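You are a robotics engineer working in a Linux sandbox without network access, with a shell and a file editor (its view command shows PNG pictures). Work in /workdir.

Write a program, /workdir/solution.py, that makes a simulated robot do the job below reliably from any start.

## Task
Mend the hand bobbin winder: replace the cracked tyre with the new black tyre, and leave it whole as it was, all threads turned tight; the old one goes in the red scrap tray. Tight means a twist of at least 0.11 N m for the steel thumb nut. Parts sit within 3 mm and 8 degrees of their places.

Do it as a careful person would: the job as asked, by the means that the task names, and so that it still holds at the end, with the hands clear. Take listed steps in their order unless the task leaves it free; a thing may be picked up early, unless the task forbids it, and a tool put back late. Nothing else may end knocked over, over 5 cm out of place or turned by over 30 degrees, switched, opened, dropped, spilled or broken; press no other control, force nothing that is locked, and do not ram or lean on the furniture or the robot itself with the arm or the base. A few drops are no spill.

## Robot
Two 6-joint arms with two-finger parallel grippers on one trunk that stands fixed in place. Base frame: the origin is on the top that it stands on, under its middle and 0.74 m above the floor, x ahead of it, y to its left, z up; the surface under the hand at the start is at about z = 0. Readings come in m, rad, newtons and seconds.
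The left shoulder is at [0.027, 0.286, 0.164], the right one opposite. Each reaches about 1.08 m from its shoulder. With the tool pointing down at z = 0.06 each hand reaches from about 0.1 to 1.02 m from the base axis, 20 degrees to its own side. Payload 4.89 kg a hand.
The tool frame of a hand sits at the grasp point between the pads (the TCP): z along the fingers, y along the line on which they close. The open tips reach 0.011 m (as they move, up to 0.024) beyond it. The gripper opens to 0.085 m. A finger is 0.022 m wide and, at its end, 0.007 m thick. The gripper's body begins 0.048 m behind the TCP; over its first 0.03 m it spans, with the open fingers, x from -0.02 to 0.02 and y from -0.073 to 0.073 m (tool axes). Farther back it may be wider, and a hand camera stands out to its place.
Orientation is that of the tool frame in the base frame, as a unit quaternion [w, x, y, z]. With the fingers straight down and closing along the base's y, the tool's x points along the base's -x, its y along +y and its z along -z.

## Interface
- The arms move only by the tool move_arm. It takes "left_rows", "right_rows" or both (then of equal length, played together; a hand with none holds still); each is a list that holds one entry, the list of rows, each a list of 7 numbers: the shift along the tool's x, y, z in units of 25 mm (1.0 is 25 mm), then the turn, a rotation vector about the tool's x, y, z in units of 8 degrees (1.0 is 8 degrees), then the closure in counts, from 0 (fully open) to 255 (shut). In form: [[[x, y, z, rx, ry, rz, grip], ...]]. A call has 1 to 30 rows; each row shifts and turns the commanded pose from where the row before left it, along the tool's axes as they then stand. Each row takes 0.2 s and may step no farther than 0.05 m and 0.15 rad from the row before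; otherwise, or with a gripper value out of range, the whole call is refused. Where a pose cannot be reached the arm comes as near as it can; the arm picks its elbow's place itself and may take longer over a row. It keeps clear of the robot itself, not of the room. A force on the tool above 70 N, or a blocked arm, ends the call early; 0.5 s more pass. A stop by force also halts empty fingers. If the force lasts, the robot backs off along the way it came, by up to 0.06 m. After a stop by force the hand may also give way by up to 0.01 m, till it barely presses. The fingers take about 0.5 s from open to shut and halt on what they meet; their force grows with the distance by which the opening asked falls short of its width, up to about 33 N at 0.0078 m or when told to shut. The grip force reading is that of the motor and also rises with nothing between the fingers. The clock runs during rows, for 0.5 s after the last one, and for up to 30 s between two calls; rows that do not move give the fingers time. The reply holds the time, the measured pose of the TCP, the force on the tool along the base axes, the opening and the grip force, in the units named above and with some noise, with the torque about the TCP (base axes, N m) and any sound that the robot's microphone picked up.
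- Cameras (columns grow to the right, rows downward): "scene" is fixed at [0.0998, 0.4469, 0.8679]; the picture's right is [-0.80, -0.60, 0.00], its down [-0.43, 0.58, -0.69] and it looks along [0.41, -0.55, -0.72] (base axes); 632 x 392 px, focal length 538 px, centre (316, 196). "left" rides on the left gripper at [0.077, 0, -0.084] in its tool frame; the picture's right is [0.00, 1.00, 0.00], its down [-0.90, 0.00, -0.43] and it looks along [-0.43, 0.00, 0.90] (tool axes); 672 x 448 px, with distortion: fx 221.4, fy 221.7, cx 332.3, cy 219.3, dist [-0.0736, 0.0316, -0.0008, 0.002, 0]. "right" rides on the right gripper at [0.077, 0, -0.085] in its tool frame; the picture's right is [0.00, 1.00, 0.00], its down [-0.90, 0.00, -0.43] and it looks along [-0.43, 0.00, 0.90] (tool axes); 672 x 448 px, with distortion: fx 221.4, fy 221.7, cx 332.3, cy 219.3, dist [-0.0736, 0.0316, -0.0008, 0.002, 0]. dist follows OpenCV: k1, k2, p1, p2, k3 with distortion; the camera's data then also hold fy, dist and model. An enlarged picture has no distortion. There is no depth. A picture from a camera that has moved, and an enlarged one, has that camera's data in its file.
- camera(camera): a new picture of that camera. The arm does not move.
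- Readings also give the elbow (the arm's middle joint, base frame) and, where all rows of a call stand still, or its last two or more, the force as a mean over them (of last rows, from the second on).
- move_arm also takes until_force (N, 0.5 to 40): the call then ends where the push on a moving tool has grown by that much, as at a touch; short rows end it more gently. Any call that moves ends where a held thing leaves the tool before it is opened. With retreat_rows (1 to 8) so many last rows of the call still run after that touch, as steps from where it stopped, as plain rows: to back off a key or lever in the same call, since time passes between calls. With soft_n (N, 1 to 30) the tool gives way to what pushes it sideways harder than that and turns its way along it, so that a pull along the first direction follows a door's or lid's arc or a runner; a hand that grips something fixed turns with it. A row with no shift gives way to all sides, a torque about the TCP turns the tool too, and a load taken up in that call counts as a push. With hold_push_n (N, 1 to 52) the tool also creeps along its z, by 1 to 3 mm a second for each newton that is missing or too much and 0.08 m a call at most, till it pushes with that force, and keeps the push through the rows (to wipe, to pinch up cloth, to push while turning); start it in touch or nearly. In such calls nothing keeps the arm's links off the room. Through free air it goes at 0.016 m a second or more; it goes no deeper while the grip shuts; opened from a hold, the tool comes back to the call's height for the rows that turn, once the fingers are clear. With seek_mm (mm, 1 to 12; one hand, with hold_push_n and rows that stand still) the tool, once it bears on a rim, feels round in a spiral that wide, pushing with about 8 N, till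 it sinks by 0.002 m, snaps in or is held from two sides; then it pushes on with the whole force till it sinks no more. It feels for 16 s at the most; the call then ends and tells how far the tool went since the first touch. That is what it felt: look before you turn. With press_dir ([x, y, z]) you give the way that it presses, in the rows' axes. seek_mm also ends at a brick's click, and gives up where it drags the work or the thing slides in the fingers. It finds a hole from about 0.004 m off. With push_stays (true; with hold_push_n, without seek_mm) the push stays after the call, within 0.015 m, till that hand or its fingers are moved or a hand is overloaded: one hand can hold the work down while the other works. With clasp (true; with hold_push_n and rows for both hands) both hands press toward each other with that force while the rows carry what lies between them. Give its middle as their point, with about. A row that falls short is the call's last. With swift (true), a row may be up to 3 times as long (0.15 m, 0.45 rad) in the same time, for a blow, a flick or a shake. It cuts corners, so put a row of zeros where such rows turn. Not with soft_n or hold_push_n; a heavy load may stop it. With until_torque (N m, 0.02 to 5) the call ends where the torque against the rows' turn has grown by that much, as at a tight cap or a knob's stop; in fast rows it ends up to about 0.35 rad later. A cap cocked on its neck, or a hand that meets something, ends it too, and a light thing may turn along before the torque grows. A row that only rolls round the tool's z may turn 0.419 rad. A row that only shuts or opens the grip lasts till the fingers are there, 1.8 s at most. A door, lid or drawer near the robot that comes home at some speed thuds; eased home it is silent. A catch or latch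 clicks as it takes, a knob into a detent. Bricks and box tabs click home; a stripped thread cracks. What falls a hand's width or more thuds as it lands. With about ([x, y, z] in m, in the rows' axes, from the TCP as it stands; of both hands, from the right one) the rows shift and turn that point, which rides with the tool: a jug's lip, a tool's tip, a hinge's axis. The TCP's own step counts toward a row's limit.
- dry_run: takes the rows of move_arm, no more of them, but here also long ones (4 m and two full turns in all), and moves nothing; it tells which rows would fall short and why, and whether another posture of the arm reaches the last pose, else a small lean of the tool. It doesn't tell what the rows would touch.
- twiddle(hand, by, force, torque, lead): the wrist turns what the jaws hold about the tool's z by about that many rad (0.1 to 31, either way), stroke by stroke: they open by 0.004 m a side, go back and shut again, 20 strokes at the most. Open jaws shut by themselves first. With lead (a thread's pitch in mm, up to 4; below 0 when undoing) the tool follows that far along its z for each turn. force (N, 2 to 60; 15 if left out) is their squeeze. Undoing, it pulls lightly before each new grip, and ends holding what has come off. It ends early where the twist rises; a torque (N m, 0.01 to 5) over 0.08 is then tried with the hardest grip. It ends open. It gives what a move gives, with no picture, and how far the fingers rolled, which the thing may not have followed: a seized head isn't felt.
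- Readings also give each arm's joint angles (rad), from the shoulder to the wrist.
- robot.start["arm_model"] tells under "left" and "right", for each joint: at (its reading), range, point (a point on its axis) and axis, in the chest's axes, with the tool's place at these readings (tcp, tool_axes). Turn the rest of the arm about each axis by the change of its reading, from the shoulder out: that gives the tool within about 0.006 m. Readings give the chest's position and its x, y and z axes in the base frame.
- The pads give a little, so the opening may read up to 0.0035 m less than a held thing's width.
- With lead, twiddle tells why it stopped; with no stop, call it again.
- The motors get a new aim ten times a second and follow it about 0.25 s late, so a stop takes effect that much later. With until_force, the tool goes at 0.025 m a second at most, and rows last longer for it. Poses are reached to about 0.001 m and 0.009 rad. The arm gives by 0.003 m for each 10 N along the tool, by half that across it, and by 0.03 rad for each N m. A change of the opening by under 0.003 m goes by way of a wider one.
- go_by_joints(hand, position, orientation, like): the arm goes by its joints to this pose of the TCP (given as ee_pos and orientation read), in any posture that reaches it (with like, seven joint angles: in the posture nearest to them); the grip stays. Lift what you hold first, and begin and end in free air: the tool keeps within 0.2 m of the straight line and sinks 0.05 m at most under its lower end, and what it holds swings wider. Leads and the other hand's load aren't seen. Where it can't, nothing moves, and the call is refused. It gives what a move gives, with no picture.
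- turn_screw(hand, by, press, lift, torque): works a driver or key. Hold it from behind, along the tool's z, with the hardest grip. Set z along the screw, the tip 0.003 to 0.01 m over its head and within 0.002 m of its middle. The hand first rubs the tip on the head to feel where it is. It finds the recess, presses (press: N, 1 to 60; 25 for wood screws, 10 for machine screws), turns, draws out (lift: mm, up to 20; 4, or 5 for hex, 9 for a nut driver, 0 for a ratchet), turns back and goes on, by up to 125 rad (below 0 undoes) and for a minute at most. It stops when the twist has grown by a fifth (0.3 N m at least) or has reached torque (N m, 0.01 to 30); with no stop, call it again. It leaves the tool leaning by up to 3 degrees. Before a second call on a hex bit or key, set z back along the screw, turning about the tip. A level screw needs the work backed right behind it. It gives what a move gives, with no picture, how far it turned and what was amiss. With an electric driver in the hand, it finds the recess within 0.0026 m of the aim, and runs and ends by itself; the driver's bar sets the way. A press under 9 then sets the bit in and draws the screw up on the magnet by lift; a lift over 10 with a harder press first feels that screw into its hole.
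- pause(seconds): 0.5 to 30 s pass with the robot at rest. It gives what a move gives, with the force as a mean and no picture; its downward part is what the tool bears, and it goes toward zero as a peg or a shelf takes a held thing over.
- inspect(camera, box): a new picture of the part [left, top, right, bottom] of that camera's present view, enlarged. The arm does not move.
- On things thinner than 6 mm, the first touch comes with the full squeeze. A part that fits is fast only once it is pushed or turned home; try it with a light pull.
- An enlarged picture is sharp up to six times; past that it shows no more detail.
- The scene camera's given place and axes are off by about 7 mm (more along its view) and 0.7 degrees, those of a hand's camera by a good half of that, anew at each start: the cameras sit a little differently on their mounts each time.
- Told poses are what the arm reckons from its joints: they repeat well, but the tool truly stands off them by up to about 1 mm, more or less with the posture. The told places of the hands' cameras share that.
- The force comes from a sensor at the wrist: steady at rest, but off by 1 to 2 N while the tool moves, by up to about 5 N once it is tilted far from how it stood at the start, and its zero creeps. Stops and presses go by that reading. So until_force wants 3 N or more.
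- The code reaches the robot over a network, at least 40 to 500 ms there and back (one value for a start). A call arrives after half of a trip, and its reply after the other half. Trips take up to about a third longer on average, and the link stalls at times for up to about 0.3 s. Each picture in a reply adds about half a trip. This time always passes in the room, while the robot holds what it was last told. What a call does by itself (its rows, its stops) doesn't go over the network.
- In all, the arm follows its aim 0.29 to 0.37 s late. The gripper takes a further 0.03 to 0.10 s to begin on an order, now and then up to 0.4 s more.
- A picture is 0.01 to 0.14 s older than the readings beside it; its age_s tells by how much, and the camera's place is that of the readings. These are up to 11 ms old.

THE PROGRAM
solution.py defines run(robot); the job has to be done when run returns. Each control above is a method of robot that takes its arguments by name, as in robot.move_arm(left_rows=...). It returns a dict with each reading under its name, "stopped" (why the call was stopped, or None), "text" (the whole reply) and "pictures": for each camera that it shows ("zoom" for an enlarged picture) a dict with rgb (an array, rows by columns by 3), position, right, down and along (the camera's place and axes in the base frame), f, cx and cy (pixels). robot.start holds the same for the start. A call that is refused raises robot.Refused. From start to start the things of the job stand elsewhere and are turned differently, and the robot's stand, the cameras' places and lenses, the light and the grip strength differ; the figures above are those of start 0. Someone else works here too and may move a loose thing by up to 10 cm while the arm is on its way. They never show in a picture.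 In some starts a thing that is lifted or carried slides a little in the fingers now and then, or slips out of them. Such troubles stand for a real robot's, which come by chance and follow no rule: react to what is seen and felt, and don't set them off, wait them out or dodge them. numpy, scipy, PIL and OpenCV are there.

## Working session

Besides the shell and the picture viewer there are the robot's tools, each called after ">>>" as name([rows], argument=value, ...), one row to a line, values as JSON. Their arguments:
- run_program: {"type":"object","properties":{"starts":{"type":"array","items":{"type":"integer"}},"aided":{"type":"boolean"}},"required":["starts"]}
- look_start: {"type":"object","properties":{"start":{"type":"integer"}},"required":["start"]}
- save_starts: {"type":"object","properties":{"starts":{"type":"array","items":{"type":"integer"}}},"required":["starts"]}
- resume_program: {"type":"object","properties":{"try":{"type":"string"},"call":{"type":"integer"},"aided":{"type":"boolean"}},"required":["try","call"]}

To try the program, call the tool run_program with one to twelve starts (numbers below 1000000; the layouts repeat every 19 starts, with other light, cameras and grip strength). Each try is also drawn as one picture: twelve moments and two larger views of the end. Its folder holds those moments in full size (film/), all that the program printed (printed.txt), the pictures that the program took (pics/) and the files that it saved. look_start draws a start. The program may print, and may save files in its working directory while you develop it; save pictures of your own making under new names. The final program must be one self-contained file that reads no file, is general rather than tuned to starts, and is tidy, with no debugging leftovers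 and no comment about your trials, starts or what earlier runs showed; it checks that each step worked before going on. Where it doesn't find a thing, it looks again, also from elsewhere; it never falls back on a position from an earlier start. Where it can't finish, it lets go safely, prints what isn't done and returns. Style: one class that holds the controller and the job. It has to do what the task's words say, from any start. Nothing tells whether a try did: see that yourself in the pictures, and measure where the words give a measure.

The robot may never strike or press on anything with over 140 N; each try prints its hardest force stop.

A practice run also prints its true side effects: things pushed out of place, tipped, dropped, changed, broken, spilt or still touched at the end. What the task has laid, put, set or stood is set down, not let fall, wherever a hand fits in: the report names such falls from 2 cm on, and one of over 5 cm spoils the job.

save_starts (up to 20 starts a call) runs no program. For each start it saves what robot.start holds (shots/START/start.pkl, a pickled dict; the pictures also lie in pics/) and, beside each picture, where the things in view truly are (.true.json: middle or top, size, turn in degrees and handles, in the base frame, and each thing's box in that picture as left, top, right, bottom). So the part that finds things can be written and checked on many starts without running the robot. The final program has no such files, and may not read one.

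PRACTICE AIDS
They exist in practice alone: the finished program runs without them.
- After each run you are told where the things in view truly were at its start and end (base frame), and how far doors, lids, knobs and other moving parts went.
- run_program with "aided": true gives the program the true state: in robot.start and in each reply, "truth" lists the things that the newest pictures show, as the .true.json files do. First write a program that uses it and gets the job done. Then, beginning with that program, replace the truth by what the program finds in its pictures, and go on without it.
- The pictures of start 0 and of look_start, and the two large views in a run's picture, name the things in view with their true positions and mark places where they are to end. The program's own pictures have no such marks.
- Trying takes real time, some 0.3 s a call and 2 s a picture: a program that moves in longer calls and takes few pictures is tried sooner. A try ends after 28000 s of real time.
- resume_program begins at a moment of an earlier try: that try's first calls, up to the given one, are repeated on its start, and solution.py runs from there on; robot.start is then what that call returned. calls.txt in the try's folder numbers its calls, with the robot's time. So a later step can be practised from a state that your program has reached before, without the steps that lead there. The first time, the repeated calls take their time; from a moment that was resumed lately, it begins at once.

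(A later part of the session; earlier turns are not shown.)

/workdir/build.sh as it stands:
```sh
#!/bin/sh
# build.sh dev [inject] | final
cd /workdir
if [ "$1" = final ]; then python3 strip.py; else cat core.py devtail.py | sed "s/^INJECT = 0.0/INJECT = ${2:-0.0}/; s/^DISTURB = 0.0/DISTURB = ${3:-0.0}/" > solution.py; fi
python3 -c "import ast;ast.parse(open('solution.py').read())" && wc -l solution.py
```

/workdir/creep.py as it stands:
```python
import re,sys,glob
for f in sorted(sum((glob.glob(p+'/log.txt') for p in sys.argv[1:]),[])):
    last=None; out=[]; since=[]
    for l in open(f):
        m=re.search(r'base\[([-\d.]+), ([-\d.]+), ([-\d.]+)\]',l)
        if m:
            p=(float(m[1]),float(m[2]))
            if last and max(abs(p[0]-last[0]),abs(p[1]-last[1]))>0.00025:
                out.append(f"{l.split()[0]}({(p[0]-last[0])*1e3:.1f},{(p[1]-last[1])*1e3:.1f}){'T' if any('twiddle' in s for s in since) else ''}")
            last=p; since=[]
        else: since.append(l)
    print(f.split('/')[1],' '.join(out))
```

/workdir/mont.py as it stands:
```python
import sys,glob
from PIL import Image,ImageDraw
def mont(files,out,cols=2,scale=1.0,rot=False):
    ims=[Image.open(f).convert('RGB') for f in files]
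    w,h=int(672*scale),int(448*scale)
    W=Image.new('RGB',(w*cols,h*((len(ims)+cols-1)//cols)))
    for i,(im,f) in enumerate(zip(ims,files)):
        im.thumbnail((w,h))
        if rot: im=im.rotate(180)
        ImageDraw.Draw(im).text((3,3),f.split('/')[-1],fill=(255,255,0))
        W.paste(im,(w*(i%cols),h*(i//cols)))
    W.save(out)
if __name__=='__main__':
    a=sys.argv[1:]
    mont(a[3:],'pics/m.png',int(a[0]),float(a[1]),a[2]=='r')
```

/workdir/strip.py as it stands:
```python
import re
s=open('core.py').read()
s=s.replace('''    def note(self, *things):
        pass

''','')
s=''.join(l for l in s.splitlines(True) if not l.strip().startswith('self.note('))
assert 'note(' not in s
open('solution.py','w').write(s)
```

>>> run_program(starts=[119], aided=true)

```text
start 119: the program ran to its end; ended at 732 s after 248 calls; force stops 0; side effects: none; picture: runs/027_start119/film.png
truly, at the start (base frame, m): drive wheel middle [0.223, 0.03, 0.054], turned -90.0 degrees; black tyre middle [0.246, -0.126, 0.014], turned -88.0 degrees; brass flange middle [0.223, -0.036, 0.05], turned -90.0 degrees; axle cap middle [0.223, 0.03, 0.058], turned -90.0 degrees; steel thumb nut middle [0.223, -0.036, 0.073], turned -90.0 degrees; cracked tyre middle [0.223, -0.037, 0.04], turned -90.0 degrees; scrap top [0.243, 0.24, 0.013], turned -90.0 degrees; hand winder leaflet middle [0.491, 0.0, 0.133], turned -90.0 degrees; red scrap tray middle [0.243, 0.24, 0.02], turned -90.0 degrees; yellow baby t-shirt middle [0.276, 0.504, 0.032], its own corners (two of the hem, then the upper outer ends) [[0.329, 0.538, 0.002], [0.293, 0.513, 0.002], [0.201, 0.553, 0.006], [0.322, 0.414, 0.001]], the middle of its top edge [0.2, 0.456, 0.008], 24% lying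 open; pink baby t-shirt middle [0.277, -0.497, 0.033], its own corners (two of the hem, then the upper outer ends) [[0.311, -0.473, 0.007], [0.327, -0.539, 0.002], [0.313, -0.559, 0.001], [0.209, -0.442, 0.001]], the middle of its top edge [0.297, -0.535, 0.041], 21% lying open; hand winder base middle [0.223, 0.0, 0.043], turned -90.0 degrees; cream project board middle [0.223, 0.0, 0.005], turned -90.0 degrees
truly, at the end (base frame, m): drive wheel middle [0.222, 0.029, 0.054], turned -91.0 degrees; black tyre middle [0.221, -0.037, 0.04], turned -91.0 degrees; brass flange middle [0.221, -0.037, 0.05], turned -17.0 degrees; teal bobbin middle [0.221, -0.038, 0.059], turned -115.0 degrees; axle cap middle [0.222, 0.029, 0.058], turned -91.0 degrees; steel thumb nut middle [0.221, -0.038, 0.073], turned -86.0 degrees; cracked tyre middle [0.244, 0.24, 0.018], turned -87.0 degrees; scrap top [0.243, 0.24, 0.013], turned -90.0 degrees; hand winder base middle [0.222, -0.001, 0.043], turned -91.0 degrees; cream project board middle [0.223, 0.0, 0.005], turned -90.0 degrees; hand winder leaflet middle [0.491, 0.0, 0.133], turned -90.0 degrees; red scrap tray middle [0.243, 0.24, 0.02], turned -90.0 degrees
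The winder is mended.
undoing twist [0.14, 0.15, 0.15, 0.16, 0.14, 0.16, 0.14, 0.14, 0.15]
```

```bash
cd /workdir; ./build.sh final; md5sum solution.py sol_final_a.py; python3 creep.py 'runs/027_*'; grep -n "STOP" runs/027_start119/log.txt | grep -v touch | cut -c1-220; sed -n '95,125p' runs/026_start119/calls.txt | tr '\n' ';'
```

```text
1199 solution.py
f35fef5f52cfbaebc3af24bfd25536cf  solution.py
f35fef5f52cfbaebc3af24bfd25536cf  sol_final_a.py
027_start119 #200(-1.0,-1.0)
67:  #49 twiddle t=269.0 n= p=[0.2227, -0.0369, 0.1042] j7=-2.674 F=[0.0, 0.0, 0.0] Tz=-0.02 gap=0.0241 STOP it has come off its thread and is still held rolled -9.425
198:  #141 move_arm t=416.8 n=16 p=[0.2835, -0.1878, 0.0691] j7=-1.225 F=[-0.1, -0.1, 0.8] Tz=0.02 gap=0.0 STOP stopped in row 9 (right hand): the held thing left the tool; the commanded pose is now the measured one
250:  #176 move_arm t=482.2 n=5 p=[0.2227, -0.0362, 0.0785] j7=-0.745 F=[-0.5, 0.0, 1.6] Tz=-0.01 gap=0.019 STOP stopped in row 5 (right hand): it sank and bears again, or is held from two sides; the commanded pose is no
303:  #212 twiddle t=684.0 n= p=[0.2218, -0.0372, 0.0933] j7=-0.168 F=[-0.4, -0.3, 0.7] Tz=0.02 gap=0.0367 STOP the twist at the wrist rose to the torque asked for rolled 3.264
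95 335.9 s inspect;96 337.4 s move_arm;97 338.7 s move_arm;98 340.9 s move_arm;99 341.0 s inspect;100 342.4 s move_arm;101 343.5 s move_arm;102 346.4 s move_arm;103 347.5 s move_arm;104 350.1 s move_arm;105 350.2 s dry_run;106 350.5 s dry_run;107 352.6 s move_arm;108 356.1 s move_arm;109 358.5 s move_arm;110 359.7 s move_arm;111 361.0 s move_arm;112 361.1 s inspect;113 362.4 s move_arm;114 363.7 s move_arm;115 365.8 s move_arm;116 365.9 s inspect;117 367.3 s move_arm;118 368.4 s move_arm;119 371.9 s move_arm;120 373.1 s move_arm;121 375.3 s move_arm;122 376.9 s move_arm;123 378.4 s move_arm;124 379.7 s move_arm;125 380.8 s move_arm;
```

```bash
cd /workdir; sed -n '116,130p' runs/026_start119/calls.txt | tr '\n' ';'; cat > solution.py <<'EOF'
def run(robot):
    s = robot.start
    print({k: s.get(k) for k in ("time_s", "stopped", "right_ee_pos", "right_ft_force", "right_ft_torque", "right_finger_gap", "right_finger_force")})
    r = robot.camera(camera="right")
    print([(t["name"], t["centre"], t.get("tilt")) for t in r.get("truth") or [] if "base" in t["name"] or "cracked" in t["name"]])
EOF
```

```text
116 365.9 s inspect;117 367.3 s move_arm;118 368.4 s move_arm;119 371.9 s move_arm;120 373.1 s move_arm;121 375.3 s move_arm;122 376.9 s move_arm;123 378.4 s move_arm;124 379.7 s move_arm;125 380.8 s move_arm;126 380.9 s inspect;127 382.3 s move_arm;128 383.4 s move_arm;129 386.9 s move_arm;130 388.7 s move_arm;
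```

>>> resume_program(try="026_start119", call=121, aided=true)

```text
start 119: the program ran to its end; ended at 376 s after 1 calls; force stops 0; side effects: bw base is still touched; picture: runs/028_start119/film.png
truly, at the start (base frame, m): drive wheel middle [0.223, 0.03, 0.054], turned -90.0 degrees; black tyre middle [0.246, -0.126, 0.014], turned -88.0 degrees; brass flange middle [0.223, -0.036, 0.05], turned -90.0 degrees; axle cap middle [0.223, 0.03, 0.058], turned -90.0 degrees; steel thumb nut middle [0.223, -0.036, 0.073], turned -90.0 degrees; cracked tyre middle [0.223, -0.037, 0.04], turned -90.0 degrees; scrap top [0.243, 0.24, 0.013], turned -90.0 degrees; hand winder leaflet middle [0.491, 0.0, 0.133], turned -90.0 degrees; red scrap tray middle [0.243, 0.24, 0.02], turned -90.0 degrees; yellow baby t-shirt middle [0.276, 0.504, 0.032], its own corners (two of the hem, then the upper outer ends) [[0.329, 0.538, 0.002], [0.293, 0.513, 0.002], [0.201, 0.553, 0.006], [0.322, 0.414, 0.001]], the middle of its top edge [0.2, 0.456, 0.008], 24% lying open; pink baby t-shirt middle [0.277, -0.497, 0.033], its own corners (two of the hem, then the upper outer ends) [[0.311, -0.473, 0.007], [0.327, -0.539, 0.002], [0.313, -0.559, 0.001], [0.209, -0.442, 0.001]], the middle of its top edge [0.297, -0.535, 0.041], 21% lying open; hand winder base middle [0.223, 0.0, 0.043], turned -90.0 degrees; cream project board middle [0.223, 0.0, 0.005], turned -90.0 degrees
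truly, at the end (base frame, m): drive wheel middle [0.223, 0.027, 0.054], turned -90.0 degrees; winder pulley middle [0.223, -0.04, 0.038], turned -89.0 degrees; black tyre middle [0.246, -0.126, 0.014], turned -88.0 degrees; brass flange middle [0.283, -0.187, 0.013], turned -89.0 degrees; teal bobbin middle [0.223, -0.198, 0.015], turned -87.0 degrees; axle cap middle [0.223, 0.027, 0.058], turned -90.0 degrees; steel thumb nut middle [0.184, -0.147, 0.016], turned -66.0 degrees; cracked tyre middle [0.223, -0.04, 0.04], turned -89.0 degrees; scrap top [0.243, 0.24, 0.013], turned -90.0 degrees; hand winder base middle [0.223, -0.003, 0.043], turned -90.0 degrees; cream project board middle [0.223, 0.0, 0.005], turned -90.0 degrees; hand winder leaflet middle [0.491, 0.0, 0.133], turned -90.0 degrees; red scrap tray middle [0.243, 0.24, 0.02], turned -90.0 degrees
{'time_s': 375.3, 'stopped': "stopped in row 8 (right hand): the force on the tool changed by as much as was asked; the commanded pose now lies on the row's line, as far along as the tool got", 'right_ee_pos': [0.2228, -0.0387, 0.0792], 'right_ft_force': [-0.5, -5.7, -6.6], 'right_ft_torque': [-0.06, 0.04, 0.0], 'right_finger_gap': 0.0054, 'right_finger_force': 31.8}
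[('cracked tyre', [0.223, -0.04, 0.04], 0), ('hand winder base', [0.223, -0.003, 0.043], 0)]
```

```bash
cd /workdir; ./build.sh final; md5sum solution.py sol_final_a.py
```

```text
1199 solution.py
f35fef5f52cfbaebc3af24bfd25536cf  solution.py
f35fef5f52cfbaebc3af24bfd25536cf  sol_final_a.py
```

>>> run_program(starts=[120,121,122,123,124,125,126,127,128], aided=false)

```text
start 120: the program ran to its end; ended at 754 s after 256 calls; force stops 0; side effects: none; picture: runs/029_start120/film.png
truly, at the start (base frame, m): drive wheel middle [0.273, 0.03, 0.054], turned -90.0 degrees; black tyre middle [0.221, -0.2, 0.014], turned -56.0 degrees; brass flange middle [0.273, -0.036, 0.05], turned -90.0 degrees; teal bobbin middle [0.273, -0.036, 0.059], turned -90.0 degrees; axle cap middle [0.273, 0.03, 0.058], turned -90.0 degrees; steel thumb nut middle [0.273, -0.036, 0.073], turned -90.0 degrees; cracked tyre middle [0.273, -0.037, 0.04], turned -90.0 degrees; scrap top [0.293, 0.24, 0.013], turned -90.0 degrees; hand winder leaflet middle [0.541, 0.0, 0.133], turned -90.0 degrees; red scrap tray middle [0.293, 0.24, 0.02], turned -90.0 degrees; hand winder base middle [0.273, 0.0, 0.043], turned -90.0 degrees; cream project board middle [0.273, 0.0, 0.005], turned -90.0 degrees; yellow baby t-shirt middle [0.326, 0.504, 0.032], its own corners (two of the hem, then the upper outer ends) [[0.379, 0.538, 0.002], [0.343, 0.513, 0.002], [0.251, 0.553, 0.006], [0.372, 0.414, 0.001]], the middle of its top edge [0.25, 0.456, 0.008], 24% lying open
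truly, at the end (base frame, m): drive wheel middle [0.272, 0.029, 0.054], turned -91.0 degrees; black tyre middle [0.272, -0.037, 0.04], turned -61.0 degrees; brass flange middle [0.272, -0.037, 0.05], turned 2.0 degrees; teal bobbin middle [0.272, -0.037, 0.059], turned -91.0 degrees; axle cap middle [0.272, 0.029, 0.058], turned -91.0 degrees; steel thumb nut middle [0.272, -0.037, 0.073], turned -89.0 degrees; cracked tyre middle [0.293, 0.239, 0.018], turned -91.0 degrees; scrap top [0.293, 0.24, 0.013], turned -90.0 degrees; hand winder base middle [0.272, -0.001, 0.043], turned -91.0 degrees; cream project board middle [0.273, 0.0, 0.005], turned -90.0 degrees; hand winder leaflet middle [0.541, 0.0, 0.133], turned -90.0 degrees; red scrap tray middle [0.293, 0.24, 0.02], turned -90.0 degrees
The winder is mended.

start 121: the program ran to its end; ended at 761 s after 253 calls; force stops 0; side effects: none; picture: runs/029_start121/film.png
truly, at the start (base frame, m): drive wheel middle [0.373, -0.07, 0.054], turned -90.0 degrees; black tyre middle [0.472, -0.142, 0.014], turned 23.0 degrees; brass flange middle [0.373, -0.136, 0.05], turned -90.0 degrees; teal bobbin middle [0.373, -0.136, 0.059], turned -90.0 degrees; axle cap middle [0.373, -0.07, 0.058], turned -90.0 degrees; steel thumb nut middle [0.373, -0.136, 0.073], turned -90.0 degrees; cracked tyre middle [0.373, -0.136, 0.04], turned -90.0 degrees; scrap top [0.393, 0.14, 0.013], turned -90.0 degrees; red scrap tray middle [0.393, 0.14, 0.02], turned -90.0 degrees; hand winder leaflet middle [0.648, -0.117, 0.133], turned -89.0 degrees; hand winder base middle [0.373, -0.1, 0.043], turned -90.0 degrees; pink baby t-shirt middle [0.427, -0.596, 0.033], its own corners (two of the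 hem, then the upper outer ends) [[0.462, -0.573, 0.007], [0.478, -0.638, 0.002], [0.463, -0.659, 0.001], [0.359, -0.542, 0.001]], the middle of its top edge [0.447, -0.634, 0.041], 21% lying open; cream project board middle [0.373, -0.1, 0.005], turned -90.0 degrees; yellow baby t-shirt middle [0.426, 0.405, 0.032], its own corners (two of the hem, then the upper outer ends) [[0.478, 0.438, 0.002], [0.443, 0.413, 0.002], [0.35, 0.453, 0.006], [0.471, 0.314, 0.001]], the middle of its top edge [0.35, 0.356, 0.008], 24% lying open
truly, at the end (base frame, m): drive wheel middle [0.372, -0.071, 0.054], turned -91.0 degrees; black tyre middle [0.37, -0.138, 0.04], turned 73.0 degrees; brass flange middle [0.37, -0.137, 0.05], turned -91.0 degrees; teal bobbin middle [0.37, -0.137, 0.059], turned -91.0 degrees; axle cap middle [0.372, -0.071, 0.058], turned -91.0 degrees; steel thumb nut middle [0.37, -0.138, 0.073], turned -172.0 degrees; cracked tyre middle [0.393, 0.139, 0.018], turned -92.0 degrees; scrap top [0.393, 0.14, 0.013], turned -90.0 degrees; hand winder base middle [0.371, -0.101, 0.043], turned -91.0 degrees; cream project board middle [0.373, -0.1, 0.005], turned -90.0 degrees; hand winder leaflet middle [0.648, -0.117, 0.133], turned -89.0 degrees; red scrap tray middle [0.393, 0.14, 0.02], turned -90.0 degrees
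The winder is mended.

start 122: the program ran to its end; ended at 671 s after 221 calls; force stops 0; side effects: none; picture: runs/029_start122/film.png
truly, at the start (base frame, m): drive wheel middle [0.323, 0.03, 0.054], turned -90.0 degrees; black tyre middle [0.22, -0.129, 0.014], turned -164.0 degrees; brass flange middle [0.323, -0.036, 0.05], turned -90.0 degrees; teal bobbin middle [0.323, -0.036, 0.059], turned -90.0 degrees; axle cap middle [0.323, 0.03, 0.058], turned -90.0 degrees; steel thumb nut middle [0.323, -0.036, 0.073], turned -90.0 degrees; cracked tyre middle [0.323, -0.037, 0.04], turned -90.0 degrees; scrap top [0.343, 0.24, 0.013], turned -90.0 degrees; hand winder leaflet middle [0.599, -0.036, 0.133], turned -89.0 degrees; red scrap tray middle [0.343, 0.24, 0.02], turned -90.0 degrees; yellow baby t-shirt middle [0.376, 0.504, 0.032], its own corners (two of the hem, then the upper outer ends) [[0.429, 0.538, 0.002], [0.393, 0.513, 0.002], [0.301, 0.553, 0.006], [0.422, 0.414, 0.001]], the middle of its top edge [0.3, 0.456, 0.008], 24% lying open; hand winder base middle [0.323, 0.0, 0.043], turned -90.0 degrees
truly, at the end (base frame, m): drive wheel middle [0.322, 0.029, 0.054], turned -90.0 degrees; black tyre middle [0.321, -0.038, 0.04], turned 140.0 degrees; brass flange middle [0.321, -0.038, 0.05], turned -89.0 degrees; teal bobbin middle [0.322, -0.038, 0.059], turned -90.0 degrees; axle cap middle [0.322, 0.029, 0.058], turned -91.0 degrees; steel thumb nut middle [0.322, -0.038, 0.073], turned -106.0 degrees; cracked tyre middle [0.342, 0.239, 0.018], turned -95.0 degrees; scrap top [0.343, 0.24, 0.013], turned -90.0 degrees; hand winder base middle [0.322, -0.001, 0.043], turned -91.0 degrees; cream project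 board middle [0.323, 0.0, 0.005], turned -90.0 degrees; hand winder leaflet middle [0.599, -0.036, 0.133], turned -89.0 degrees; red scrap tray middle [0.343, 0.24, 0.02], turned -90.0 degrees
The winder is mended.

start 123: the program ran to its end; ended at 764 s after 251 calls; force stops 0; side effects: none; picture: runs/029_start123/film.png
truly, at the start (base frame, m): drive wheel middle [0.273, 0.03, 0.054], turned -90.0 degrees; black tyre middle [0.195, -0.272, 0.014], turned 45.0 degrees; brass flange middle [0.273, -0.036, 0.05], turned -90.0 degrees; teal bobbin middle [0.273, -0.036, 0.059], turned -90.0 degrees; axle cap middle [0.273, 0.03, 0.058], turned -90.0 degrees; steel thumb nut middle [0.273, -0.036, 0.073], turned -90.0 degrees; cracked tyre middle [0.273, -0.037, 0.04], turned -90.0 degrees; scrap top [0.293, 0.24, 0.013], turned -90.0 degrees; hand winder leaflet middle [0.541, 0.0, 0.133], turned -90.0 degrees; pink baby t-shirt middle [0.327, -0.497, 0.033], its own corners (two of the hem, then the upper outer ends) [[0.361, -0.473, 0.007], [0.377, -0.539, 0.002], [0.363, -0.559, 0.001], [0.259, -0.442, 0.001]], the middle of its top edge [0.347, -0.535, 0.041], 21% lying open; red scrap tray middle [0.293, 0.24, 0.02], turned -90.0 degrees; hand winder base middle [0.273, 0.0, 0.043], turned -90.0 degrees; cream project board middle [0.273, 0.0, 0.005], turned -90.0 degrees
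truly, at the end (base frame, m): drive wheel middle [0.273, 0.029, 0.054], turned -91.0 degrees; black tyre middle [0.272, -0.037, 0.04], turned 40.0 degrees; brass flange middle [0.272, -0.037, 0.05], turned -90.0 degrees; teal bobbin middle [0.272, -0.038, 0.059], turned -92.0 degrees; axle cap middle [0.273, 0.029, 0.058], turned -91.0 degrees; steel thumb nut middle [0.272, -0.038, 0.073], turned -106.0 degrees; cracked tyre middle [0.292, 0.238, 0.018], turned -91.0 degrees; scrap top [0.293, 0.24, 0.013], turned -90.0 degrees; hand winder base middle [0.272, -0.001, 0.043], turned -91.0 degrees; cream project board middle [0.273, 0.0, 0.005], turned -90.0 degrees; hand winder leaflet middle [0.541, 0.0, 0.133], turned -90.0 degrees; red scrap tray middle [0.293, 0.24, 0.02], turned -90.0 degrees
The winder is mended.

start 124: the program ran to its end; ended at 663 s after 212 calls; force stops 0; side effects: none; picture: runs/029_start124/film.png
truly, at the start (base frame, m): drive wheel middle [0.273, 0.03, 0.054], turned -90.0 degrees; black tyre middle [0.362, -0.041, 0.014], turned 101.0 degrees; brass flange middle [0.273, -0.036, 0.05], turned -90.0 degrees; teal bobbin middle [0.273, -0.036, 0.059], turned -90.0 degrees; axle cap middle [0.273, 0.03, 0.058], turned -90.0 degrees; steel thumb nut middle [0.273, -0.036, 0.073], turned -90.0 degrees; cracked tyre middle [0.273, -0.037, 0.04], turned -90.0 degrees; scrap top [0.293, 0.24, 0.013], turned -90.0 degrees; hand winder leaflet middle [0.541, 0.0, 0.133], turned -90.0 degrees; red scrap tray middle [0.293, 0.24, 0.02], turned -90.0 degrees; yellow baby t-shirt middle [0.326, 0.504, 0.032], its own corners (two of the hem, then the upper outer ends) [[0.379, 0.538, 0.002], [0.343, 0.513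, 0.002], [0.251, 0.553, 0.006], [0.372, 0.414, 0.001]], the middle of its top edge [0.25, 0.456, 0.008], 24% lying open; hand winder base middle [0.273, 0.0, 0.043], turned -90.0 degrees
truly, at the end (base frame, m): drive wheel middle [0.272, 0.029, 0.054], turned -91.0 degrees; black tyre middle [0.271, -0.037, 0.04], turned 175.0 degrees; brass flange middle [0.271, -0.037, 0.05], turned -90.0 degrees; teal bobbin middle [0.271, -0.037, 0.059], turned -92.0 degrees; axle cap middle [0.272, 0.029, 0.058], turned -91.0 degrees; steel thumb nut middle [0.271, -0.038, 0.073], turned -78.0 degrees; cracked tyre middle [0.292, 0.238, 0.018], turned -90.0 degrees; scrap top [0.293, 0.24, 0.013], turned -90.0 degrees; hand winder base middle [0.271, -0.001, 0.043], turned -91.0 degrees; cream project board middle [0.273, 0.0, 0.005], turned -90.0 degrees; hand winder leaflet middle [0.541, 0.0, 0.133], turned -90.0 degrees; red scrap tray middle [0.293, 0.24, 0.02], turned -90.0 degrees
The winder is mended.

start 125: the program ran to its end; ended at 691 s after 212 calls; force stops 0; side effects: none; picture: runs/029_start125/film.png
truly, at the start (base frame, m): drive wheel middle [0.373, -0.07, 0.054], turned -90.0 degrees; black tyre middle [0.47, -0.047, 0.014], turned 136.0 degrees; brass flange middle [0.373, -0.136, 0.05], turned -90.0 degrees; teal bobbin middle [0.373, -0.136, 0.059], turned -90.0 degrees; axle cap middle [0.373, -0.07, 0.058], turned -90.0 degrees; steel thumb nut middle [0.373, -0.136, 0.073], turned -90.0 degrees; cracked tyre middle [0.373, -0.136, 0.04], turned -90.0 degrees; scrap top [0.393, 0.14, 0.013], turned -90.0 degrees; hand winder leaflet middle [0.646, -0.037, 0.133], turned -89.0 degrees; red scrap tray middle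 [0.393, 0.14, 0.02], turned -90.0 degrees; hand winder base middle [0.373, -0.1, 0.043], turned -90.0 degrees; cream project board middle [0.373, -0.1, 0.005], turned -90.0 degrees; pink baby t-shirt middle [0.427, -0.596, 0.033], its own corners (two of the hem, then the upper outer ends) [[0.462, -0.573, 0.007], [0.478, -0.638, 0.002], [0.463, -0.659, 0.001], [0.359, -0.542, 0.001]], the middle of its top edge [0.447, -0.634, 0.041], 21% lying open; yellow baby t-shirt middle [0.426, 0.405, 0.032], its own corners (two of the hem, then the upper outer ends) [[0.478, 0.438, 0.002], [0.443, 0.413, 0.002], [0.35, 0.453, 0.006], [0.471, 0.314, 0.001]], the middle of its top edge [0.35, 0.356, 0.008], 24% lying open
truly, at the end (base frame, m): drive wheel middle [0.372, -0.071, 0.054], turned -91.0 degrees; black tyre middle [0.371, -0.138, 0.04], turned -171.0 degrees; brass flange middle [0.371, -0.138, 0.05], turned -89.0 degrees; teal bobbin middle [0.371, -0.138, 0.059], turned -91.0 degrees; axle cap middle [0.372, -0.071, 0.058], turned -91.0 degrees; steel thumb nut middle [0.371, -0.138, 0.073], turned -100.0 degrees; cracked tyre middle [0.394, 0.14, 0.018], turned -84.0 degrees; scrap top [0.393, 0.14, 0.013], turned -90.0 degrees; hand winder base middle [0.372, -0.101, 0.043], turned -91.0 degrees; cream project board middle [0.373, -0.1, 0.005], turned -90.0 degrees; hand winder leaflet middle [0.646, -0.037, 0.133], turned -89.0 degrees; red scrap tray middle [0.393, 0.14, 0.02], turned -90.0 degrees
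The winder is mended.

start 126: the program ran to its end; ended at 661 s after 211 calls; force stops 0; side effects: none; picture: runs/029_start126/film.png
truly, at the start (base frame, m): drive wheel middle [0.323, 0.03, 0.054], turned -90.0 degrees; black tyre middle [0.204, -0.187, 0.014], turned 160.0 degrees; brass flange middle [0.323, -0.036, 0.05], turned -90.0 degrees; teal bobbin middle [0.323, -0.036, 0.059], turned -90.0 degrees; axle cap middle [0.323, 0.03, 0.058], turned -90.0 degrees; steel thumb nut middle [0.323, -0.036, 0.073], turned -90.0 degrees; cracked tyre middle [0.323, -0.036, 0.04], turned -90.0 degrees; scrap top [0.343, 0.24, 0.013], turned -90.0 degrees; hand winder leaflet middle [0.591, 0.0, 0.133], turned -90.0 degrees; red scrap tray middle [0.343, 0.24, 0.02], turned -90.0 degrees; yellow baby t-shirt middle [0.376, 0.505, 0.032], its own corners (two of the hem, then the upper outer ends) [[0.428, 0.538, 0.002], [0.393, 0.513, 0.002], [0.3, 0.553, 0.006], [0.421, 0.414, 0.001]], the middle of its top edge [0.3, 0.456, 0.008], 24% lying open; pink baby t-shirt middle [0.377, -0.496, 0.033], its own corners (two of the hem, then the upper outer ends) [[0.412, -0.473, 0.007], [0.427, -0.538, 0.002], [0.413, -0.559, 0.001], [0.309, -0.442, 0.001]], the middle of its top edge [0.397, -0.534, 0.041], 21% lying open
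truly, at the end (base frame, m): drive wheel middle [0.322, 0.029, 0.054], turned -91.0 degrees; black tyre middle [0.321, -0.037, 0.04], turned 70.0 degrees; brass flange middle [0.321, -0.037, 0.05], turned -90.0 degrees; teal bobbin middle [0.321, -0.038, 0.059], turned -93.0 degrees; axle cap middle [0.322, 0.029, 0.058], turned -91.0 degrees; steel thumb nut middle [0.321, -0.038, 0.073], turned -89.0 degrees; cracked tyre middle [0.344, 0.24, 0.018], turned -94.0 degrees; scrap top [0.343, 0.24, 0.013], turned -90.0 degrees; hand winder base middle [0.322, -0.001, 0.043], turned -91.0 degrees; cream project board middle [0.323, 0.0, 0.005], turned -90.0 degrees; hand winder leaflet middle [0.591, 0.0, 0.133], turned -90.0 degrees; red scrap tray middle [0.343, 0.24, 0.02], turned -90.0 degrees
The winder is mended.

start 127: the program ran to its end; ended at 741 s after 212 calls; force stops 0; side effects: none; picture: runs/029_start127/film.png
truly, at the start (base frame, m): drive wheel middle [0.323, -0.02, 0.054], turned -90.0 degrees; black tyre middle [0.307, -0.204, 0.014], turned 66.0 degrees; brass flange middle [0.323, -0.086, 0.05], turned -90.0 degrees; teal bobbin middle [0.323, -0.086, 0.059], turned -90.0 degrees; axle cap middle [0.323, -0.02, 0.058], turned -90.0 degrees; steel thumb nut middle [0.323, -0.086, 0.073], turned -90.0 degrees; cracked tyre middle [0.323, -0.087, 0.04], turned -90.0 degrees; scrap top [0.343, 0.19, 0.013], turned -90.0 degrees; hand winder leaflet middle [0.591, -0.05, 0.133], turned -90.0 degrees; red scrap tray middle [0.343, 0.19, 0.02], turned -90.0 degrees; hand winder base middle [0.323, -0.05, 0.043], turned -90.0 degrees; cream project board middle [0.323, -0.05, 0.005], turned -90.0 degrees; pink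 baby t-shirt middle [0.377, -0.547, 0.033], its own corners (two of the hem, then the upper outer ends) [[0.411, -0.523, 0.007], [0.427, -0.589, 0.002], [0.413, -0.609, 0.001], [0.309, -0.492, 0.001]], the middle of its top edge [0.397, -0.585, 0.041], 21% lying open
truly, at the end (base frame, m): drive wheel middle [0.322, -0.021, 0.054], turned -91.0 degrees; black tyre middle [0.321, -0.087, 0.04], turned 67.0 degrees; brass flange middle [0.321, -0.087, 0.05], turned -90.0 degrees; teal bobbin middle [0.321, -0.087, 0.059], turned -84.0 degrees; axle cap middle [0.322, -0.021, 0.058], turned -91.0 degrees; steel thumb nut middle [0.321, -0.088, 0.073], turned -88.0 degrees; cracked tyre middle [0.344, 0.19, 0.018], turned -86.0 degrees; scrap top [0.343, 0.19, 0.013], turned -90.0 degrees; hand winder base middle [0.322, -0.051, 0.043], turned -91.0 degrees; cream project board middle [0.323, -0.05, 0.005], turned -90.0 degrees; hand winder leaflet middle [0.591, -0.05, 0.133], turned -90.0 degrees; red scrap tray middle [0.343, 0.19, 0.02], turned -90.0 degrees
The winder is mended.

start 128: the program ran to its end; ended at 697 s after 211 calls; force stops 0; side effects: none; picture: runs/029_start128/film.png
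truly, at the start (base frame, m): drive wheel middle [0.323, -0.02, 0.054], turned -90.0 degrees; black tyre middle [0.272, -0.221, 0.014], turned 50.0 degrees; brass flange middle [0.323, -0.086, 0.05], turned -90.0 degrees; teal bobbin middle [0.323, -0.086, 0.059], turned -90.0 degrees; axle cap middle [0.323, -0.02, 0.058], turned -90.0 degrees; steel thumb nut middle [0.323, -0.086, 0.073], turned -90.0 degrees; cracked tyre middle [0.323, -0.086, 0.04], turned -90.0 degrees; scrap top [0.343, 0.19, 0.013], turned -90.0 degrees; hand winder leaflet middle [0.596, -0.047, 0.133], turned -91.0 degrees; red scrap tray middle [0.343, 0.19, 0.02], turned -90.0 degrees; hand winder base middle [0.323, -0.05, 0.043], turned -90.0 degrees; cream project board middle [0.323, -0.05, 0.005], turned -90.0 degrees; pink baby t-shirt middle [0.377, -0.546, 0.033], its own corners (two of the hem, then the upper outer ends) [[0.412, -0.523, 0.007], [0.427, -0.588, 0.002], [0.413, -0.609, 0.001], [0.309, -0.492, 0.001]], the middle of its top edge [0.397, -0.584, 0.041], 21% lying open
truly, at the end (base frame, m): drive wheel middle [0.322, -0.021, 0.054], turned -91.0 degrees; black tyre middle [0.322, -0.087, 0.04], turned 63.0 degrees; brass flange middle [0.321, -0.087, 0.05], turned -90.0 degrees; teal bobbin middle [0.321, -0.087, 0.059], turned -91.0 degrees; axle cap middle [0.322, -0.021, 0.058], turned -91.0 degrees; steel thumb nut middle [0.321, -0.087, 0.073], turned -91.0 degrees; cracked tyre middle [0.342, 0.189, 0.018], turned -86.0 degrees; scrap top [0.343, 0.19, 0.013], turned -90.0 degrees; hand winder base middle [0.322, -0.051, 0.043], turned -91.0 degrees; cream project board middle [0.323, -0.05, 0.005], turned -90.0 degrees; hand winder leaflet middle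 [0.596, -0.047, 0.133], turned -91.0 degrees; red scrap tray middle [0.343, 0.19, 0.02], turned -90.0 degrees
The winder is mended.
```

```bash
cd /workdir; for s in 120 121 122 123 124 125 126 127 128; do echo "== $s: twiddles $(grep -c twiddle runs/029_start$s/calls.txt); dry $(grep -c dry_run runs/029_start$s/calls.txt); inspect $(grep -c inspect runs/029_start$s/calls.txt); moves $(grep -c move_arm runs/029_start$s/calls.txt)"; done; grep twiddle runs/029_start121/calls.txt; tail -22 runs/029_start121/calls.txt | tr '\n' ';'; python3 mont.py 9 0.26 n $(ls runs/029_start121/pics/*zoom.png | tail -n +11); cp pics/m.png pics/m121.png;  python3 mont.py 9 0.26 n $(ls runs/029_start120/pics/*zoom.png | tail -n +11); cp pics/m.png pics/m120.png; python3 mont.py 9 0.26 n $(ls runs/029_start122/pics/*zoom.png | tail -n +11) $(ls runs/029_start123/pics/*zoom.png | tail -n +11); cp pics/m.png pics/m122.png
```

```text
== 120: twiddles 6; dry 21; inspect 42; moves 184
== 121: twiddles 6; dry 21; inspect 47; moves 176
== 122: twiddles 6; dry 12; inspect 36; moves 164
== 123: twiddles 6; dry 31; inspect 39; moves 172
== 124: twiddles 6; dry 12; inspect 35; moves 156
== 125: twiddles 6; dry 12; inspect 35; moves 156
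== 126: twiddles 6; dry 12; inspect 35; moves 155
== 127: twiddles 6; dry 12; inspect 35; moves 156
== 128: twiddles 6; dry 12; inspect 35; moves 155
46 146.5 s twiddle
47 210.8 s twiddle
48 271.4 s twiddle
240 655.5 s twiddle
241 717.4 s twiddle
242 743.0 s twiddle
232 582.0 s move_arm;233 584.3 s move_arm;234 585.4 s move_arm;235 586.5 s move_arm;236 586.6 s inspect;237 587.8 s move_arm;238 588.9 s move_arm;239 590.4 s move_arm;240 655.5 s twiddle;241 717.4 s twiddle;242 743.0 s twiddle;243 743.9 s move_arm;244 745.0 s move_arm;245 749.9 s move_arm;246 750.0 s inspect;247 751.4 s move_arm;248 752.6 s move_arm;249 756.4 s move_arm;250 757.5 s move_arm;251 758.8 s move_arm;252 758.9 s inspect;253 760.9 s move_arm;
```

View /workdir/pics/m121.png

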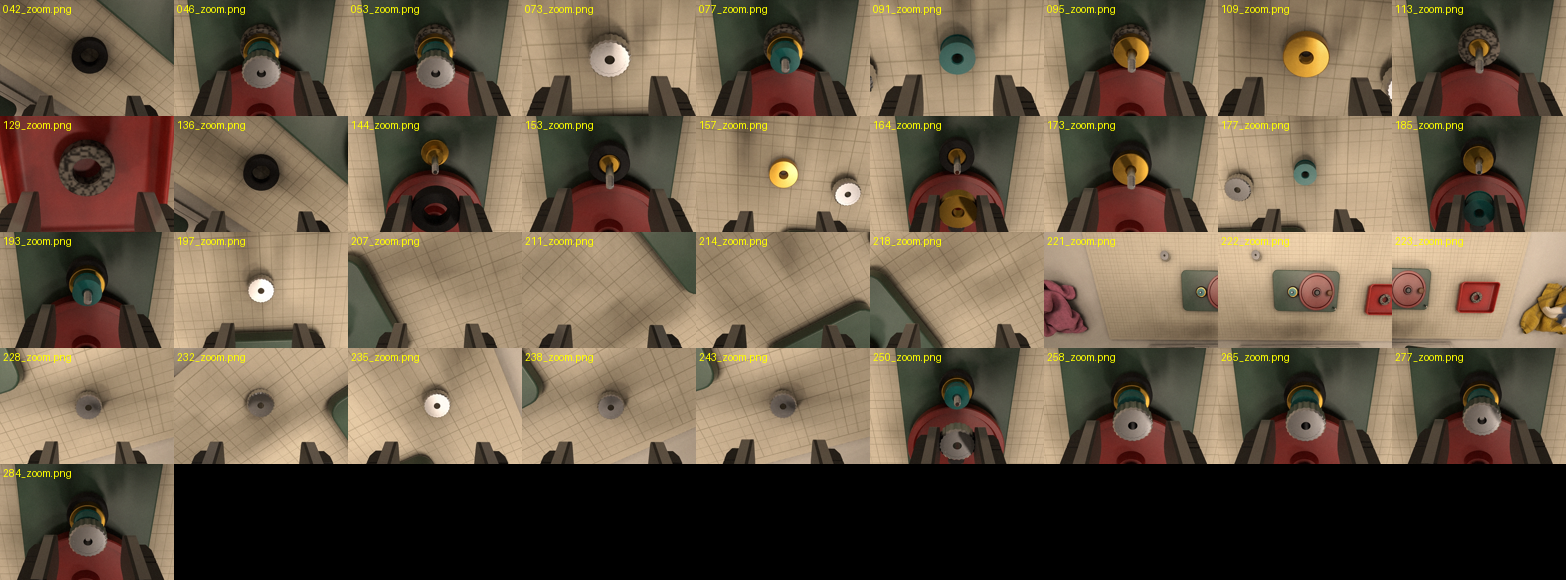

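View /workdir/pics/m120.png

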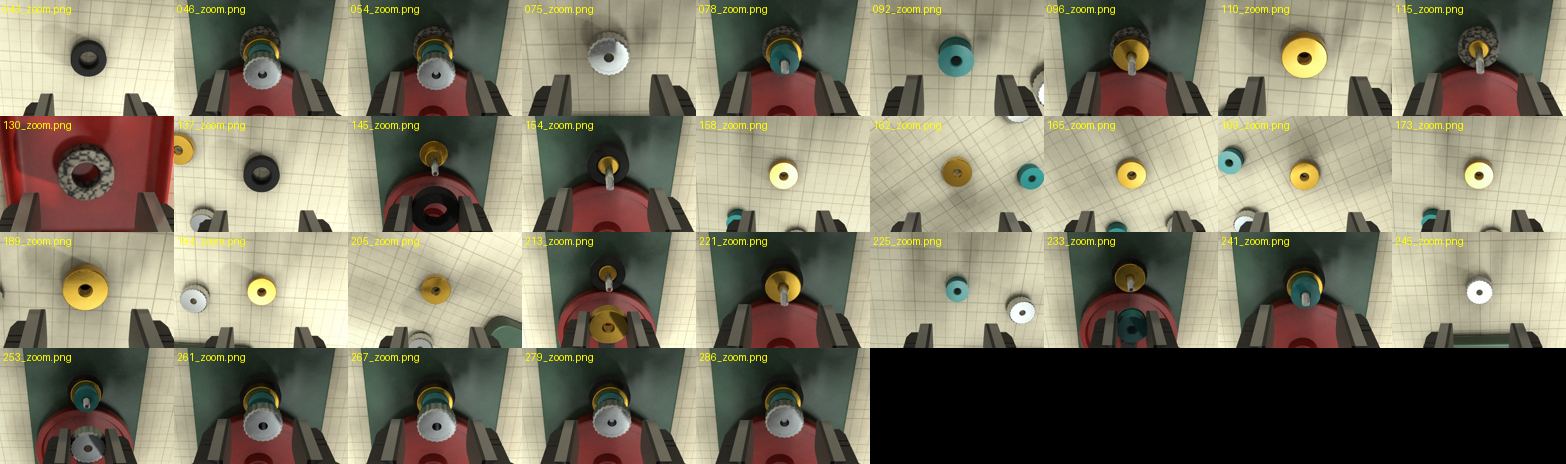

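View /workdir/pics/m122.png

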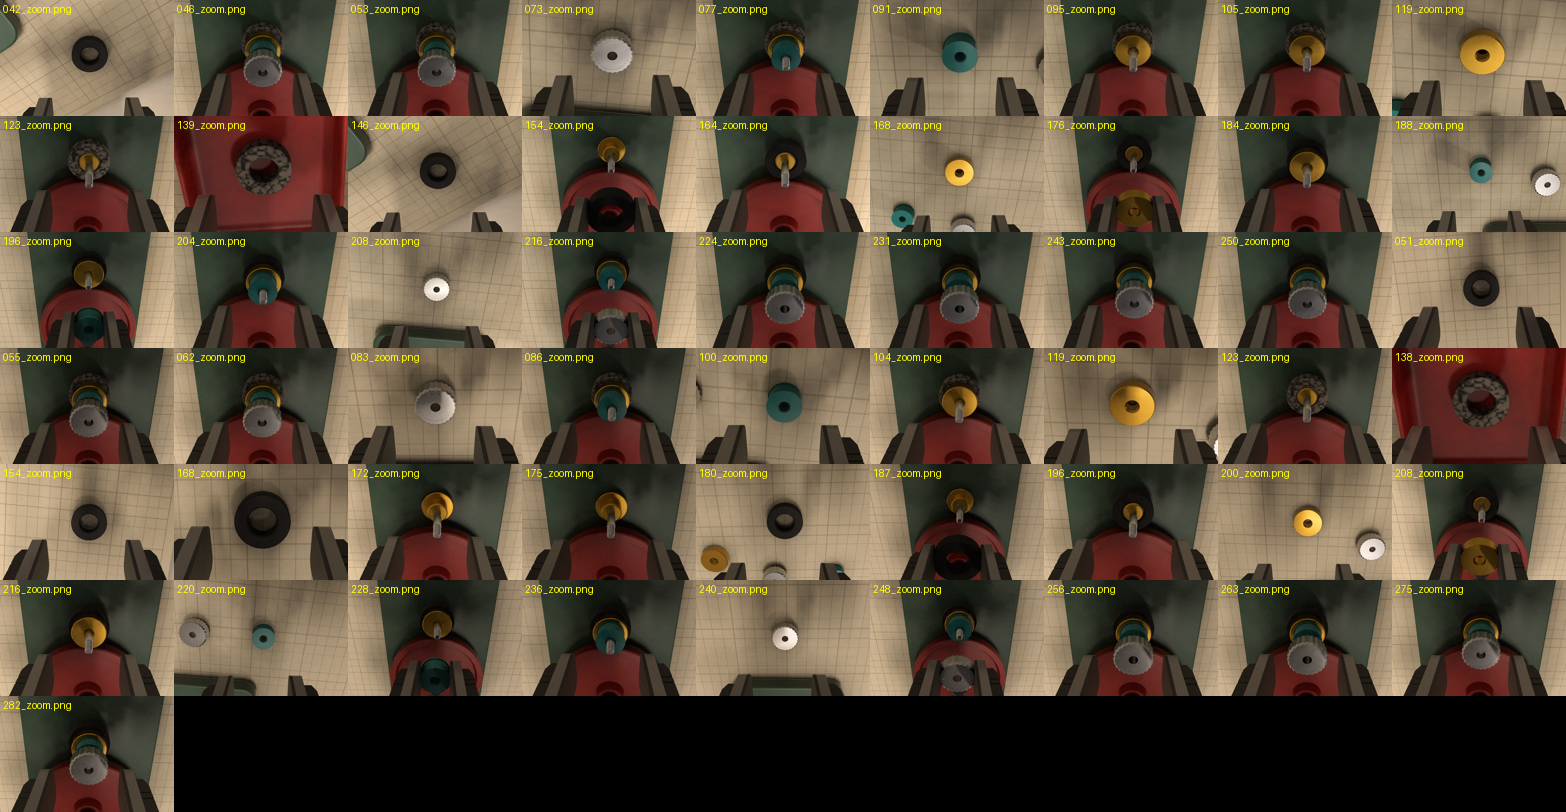

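```bash
cd /workdir; cat > glare.py <<'EOF'
import numpy as np, glob, cv2
from PIL import Image
import core
d='runs/029_start120/pics/'
w=np.median(np.log(np.array(Image.open(sorted(glob.glob(d+'*_right.png'))[1]).convert('RGB')).astype('f')+12),(0,1)); print('white',np.exp(w)-12)
for n in (110,158,162,165,169,173,189,194,205):
    im=np.array(Image.open(d+f'{n}_zoom.png').convert('RGB')).astype('f'); H,W,_=im.shape
    R=0.125*H*(1.6 if n in (110,189) else 1)
    yy,xx=np.indices((H,W)); r=np.hypot(xx-W/2,yy-H/2-0.01*H); px=im[(r>0.45*R)&(r<0.78*R)]
    c=np.log(px+12)-w; t=np.median((c-c[:,1:2])[:,::2],0)
    print(n,np.median(px,0),np.round(t,2),[round(float(np.linalg.norm(t-k)),2) for k in core.TINTS])
EOF
python3 glare.py; python3 mont.py 4 0.5 n runs/029_start120/pics/{158,173,194,205}_zoom.png; sed -n '133,185p' runs/029_start120/calls.txt | tr '\n' ';'
```

```text
white [153.00002 147.00003 133.     ]
110 [251. 241. 124.] [ 0.01 -0.53] [0.59, 0.69, 0.23, 0.68, 0.51]
158 [249. 255. 207.] [-0.06 -0.1 ] [0.16, 0.34, 0.2, 0.47, 0.15]
162 [130.  99.  32.] [ 0.2  -0.83] [0.93, 1.05, 0.57, 0.89, 0.87]
165 [249. 219.  95.] [ 0.09 -0.68] [0.75, 0.86, 0.39, 0.77, 0.68]
169 [238. 196.  72.] [ 0.15 -0.8 ] [0.88, 0.99, 0.52, 0.87, 0.82]
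173 [248. 255. 204.] [-0.06 -0.12] [0.18, 0.34, 0.19, 0.48, 0.15]
189 [230. 189.  71.] [ 0.14 -0.78] [0.86, 0.98, 0.51, 0.85, 0.8]
194 [255. 254. 144.] [-0.04 -0.45] [0.51, 0.59, 0.15, 0.65, 0.42]
205 [158. 124.  43.] [ 0.18 -0.83] [0.92, 1.04, 0.56, 0.89, 0.86]
133 408.8 s dry_run;134 411.2 s move_arm;135 412.4 s move_arm;136 412.5 s inspect;137 414.0 s move_arm;138 414.3 s dry_run;139 418.7 s move_arm;140 418.8 s inspect;141 419.2 s dry_run;142 422.7 s move_arm;143 422.9 s inspect;144 423.3 s dry_run;145 426.6 s move_arm;146 426.8 s inspect;147 433.1 s dry_run;148 435.6 s move_arm;149 436.8 s move_arm;150 436.9 s inspect;151 437.5 s dry_run;152 439.1 s move_arm;153 440.2 s move_arm;154 441.4 s move_arm;155 446.2 s move_arm;156 447.4 s move_arm;157 451.5 s move_arm;158 451.6 s dry_run;159 451.9 s dry_run;160 453.7 s move_arm;161 456.9 s move_arm;162 460.7 s move_arm;163 461.9 s move_arm;164 463.2 s move_arm;165 463.4 s inspect;166 463.8 s dry_run;167 465.2 s move_arm;168 466.3 s move_arm;169 467.9 s move_arm;170 468.1 s inspect;171 469.5 s move_arm;172 470.7 s move_arm;173 475.5 s move_arm;174 476.6 s move_arm;175 479.9 s move_arm;176 481.1 s move_arm;177 481.4 s dry_run;178 482.6 s move_arm;179 485.3 s move_arm;180 485.5 s inspect;181 486.9 s move_arm;182 488.1 s move_arm;183 492.9 s move_arm;184 494.1 s move_arm;185 498.3 s move_arm;
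```

```bash
cd /workdir; cat > glare2.py <<'EOF'
import numpy as np, glob
from PIL import Image
import core
idx={'nut_set':(13,core.NUT,1.6),'bob_set':(15,core.BOBBIN,1.6),'fl_set':(17,core.FLANGE,1.6),'old_set':(19,core.OLD_TYRE,1.6),'new_hov':(10,core.NEW_TYRE,1),'fl_hov':(23,core.FLANGE,1),'bob_hov':(26,core.BOBBIN,1),'nut_hov':(29,core.NUT,1)}
res={k:[] for k in idx}
for d in sorted(glob.glob('runs/02[4569]_*/pics/')):
    z=sorted(glob.glob(d+'*_zoom.png'))
    if len(z)!=35: continue
    w=np.median(np.log(np.array(Image.open(sorted(glob.glob(d+'*_right.png'))[1]).convert('RGB')).astype('f')+12),(0,1))
    for k,(i,p,s) in idx.items():
        im=np.array(Image.open(z[i]).convert('RGB')).astype('f'); H,W,_=im.shape
        R=0.125*H*s*p.width/0.0255
        yy,xx=np.indices((H,W)); r=np.hypot(xx-W/2,yy-H/2); px=im[(r>(0.62 if 'tyre' in p.name else 0.45)*R)&(r<0.82*R)]
        c=np.log(px+12)-w; t=np.median((c-c[:,1:2])[:,::2],0)
        own=np.linalg.norm(t-p.tint); other=min(np.linalg.norm(t-q) for q in core.TINTS if q!=p.tint)
        res[k].append((round(float(other-own),2),int(np.median(px[:,1])),d.split('/')[1][-3:]))
for k,v in res.items(): print(k,len(v),sorted(v)[:4],'max green',max(g for _,g,_ in v))
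EOF
python3 glare2.py; grep -n "def looks_like" -A 17 core.py
```

```text
nut_set 18 [(0.17, 141, '100'), (0.17, 175, '127'), (0.18, 135, '124'), (0.18, 150, '113')] max green 213
bob_set 18 [(0.16, 134, '111'), (0.17, 82, '115'), (0.17, 85, '114'), (0.17, 93, '117')] max green 134
fl_set 18 [(0.3, 132, '114'), (0.3, 136, '115'), (0.3, 153, '100'), (0.3, 153, '113')] max green 194
old_set 18 [(0.12, 64, '100'), (0.13, 61, '108'), (0.13, 63, '117'), (0.13, 68, '124')] max green 89
new_hov 18 [(0.17, 19, '106'), (0.17, 33, '127'), (0.18, 29, '115'), (0.18, 51, '111')] max green 51
fl_hov 18 [(0.26, 250, '101'), (0.27, 241, '118'), (0.28, 235, '108'), (0.28, 239, '125')] max green 254
bob_hov 18 [(0.17, 134, '124'), (0.17, 136, '111'), (0.17, 140, '109'), (0.18, 104, '114')] max green 160
nut_hov 18 [(0.13, 226, '128'), (0.15, 215, '100'), (0.15, 250, '118'), (0.16, 247, '113')] max green 254
550:    def looks_like(self, part, view, centre, axis=UP):
551-        """Whether the ring at this place has the part's colour and, if level, its pattern."""
552-        one = unit(np.cross(axis, (0.3, 0.5, 0.1)))
553-        ways = [np.cos(angle) * one + np.sin(angle) * np.cross(axis, one)
554-                for angle in np.radians(np.arange(0, 360, 5))]
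555-        radii = np.linspace(part.bore + MM, part.width / 2 - 2 * MM, 5)
556-        points = centre + radii[:, None, None] * ways
557-        blur = max(0.3 * MM * pixels_per_metre(view, centre), 0.5)
558-        colour = sample(view, cv2.GaussianBlur(view.colour, (0, 0), blur), points) - self.white
559-        tint = np.median((colour - colour[..., 1:2])[..., ::2], (0, 1))
560-        light = colour.mean(2)
561-        mottled = np.mean(np.abs(light - np.roll(light, 2, 1))) > 0.1
562-        self.note("colour", part.name, tint, np.mean(np.abs(light - np.roll(light, 2, 1))))
563-        if part in (OLD_TYRE, NEW_TYRE) and axis[2] == 1 and mottled != part.mottled:
564-            return False
565-        return min(TINTS, key=lambda known: np.linalg.norm(tint - known)) == part.tint
566-
567-    def note(self, *things):
```

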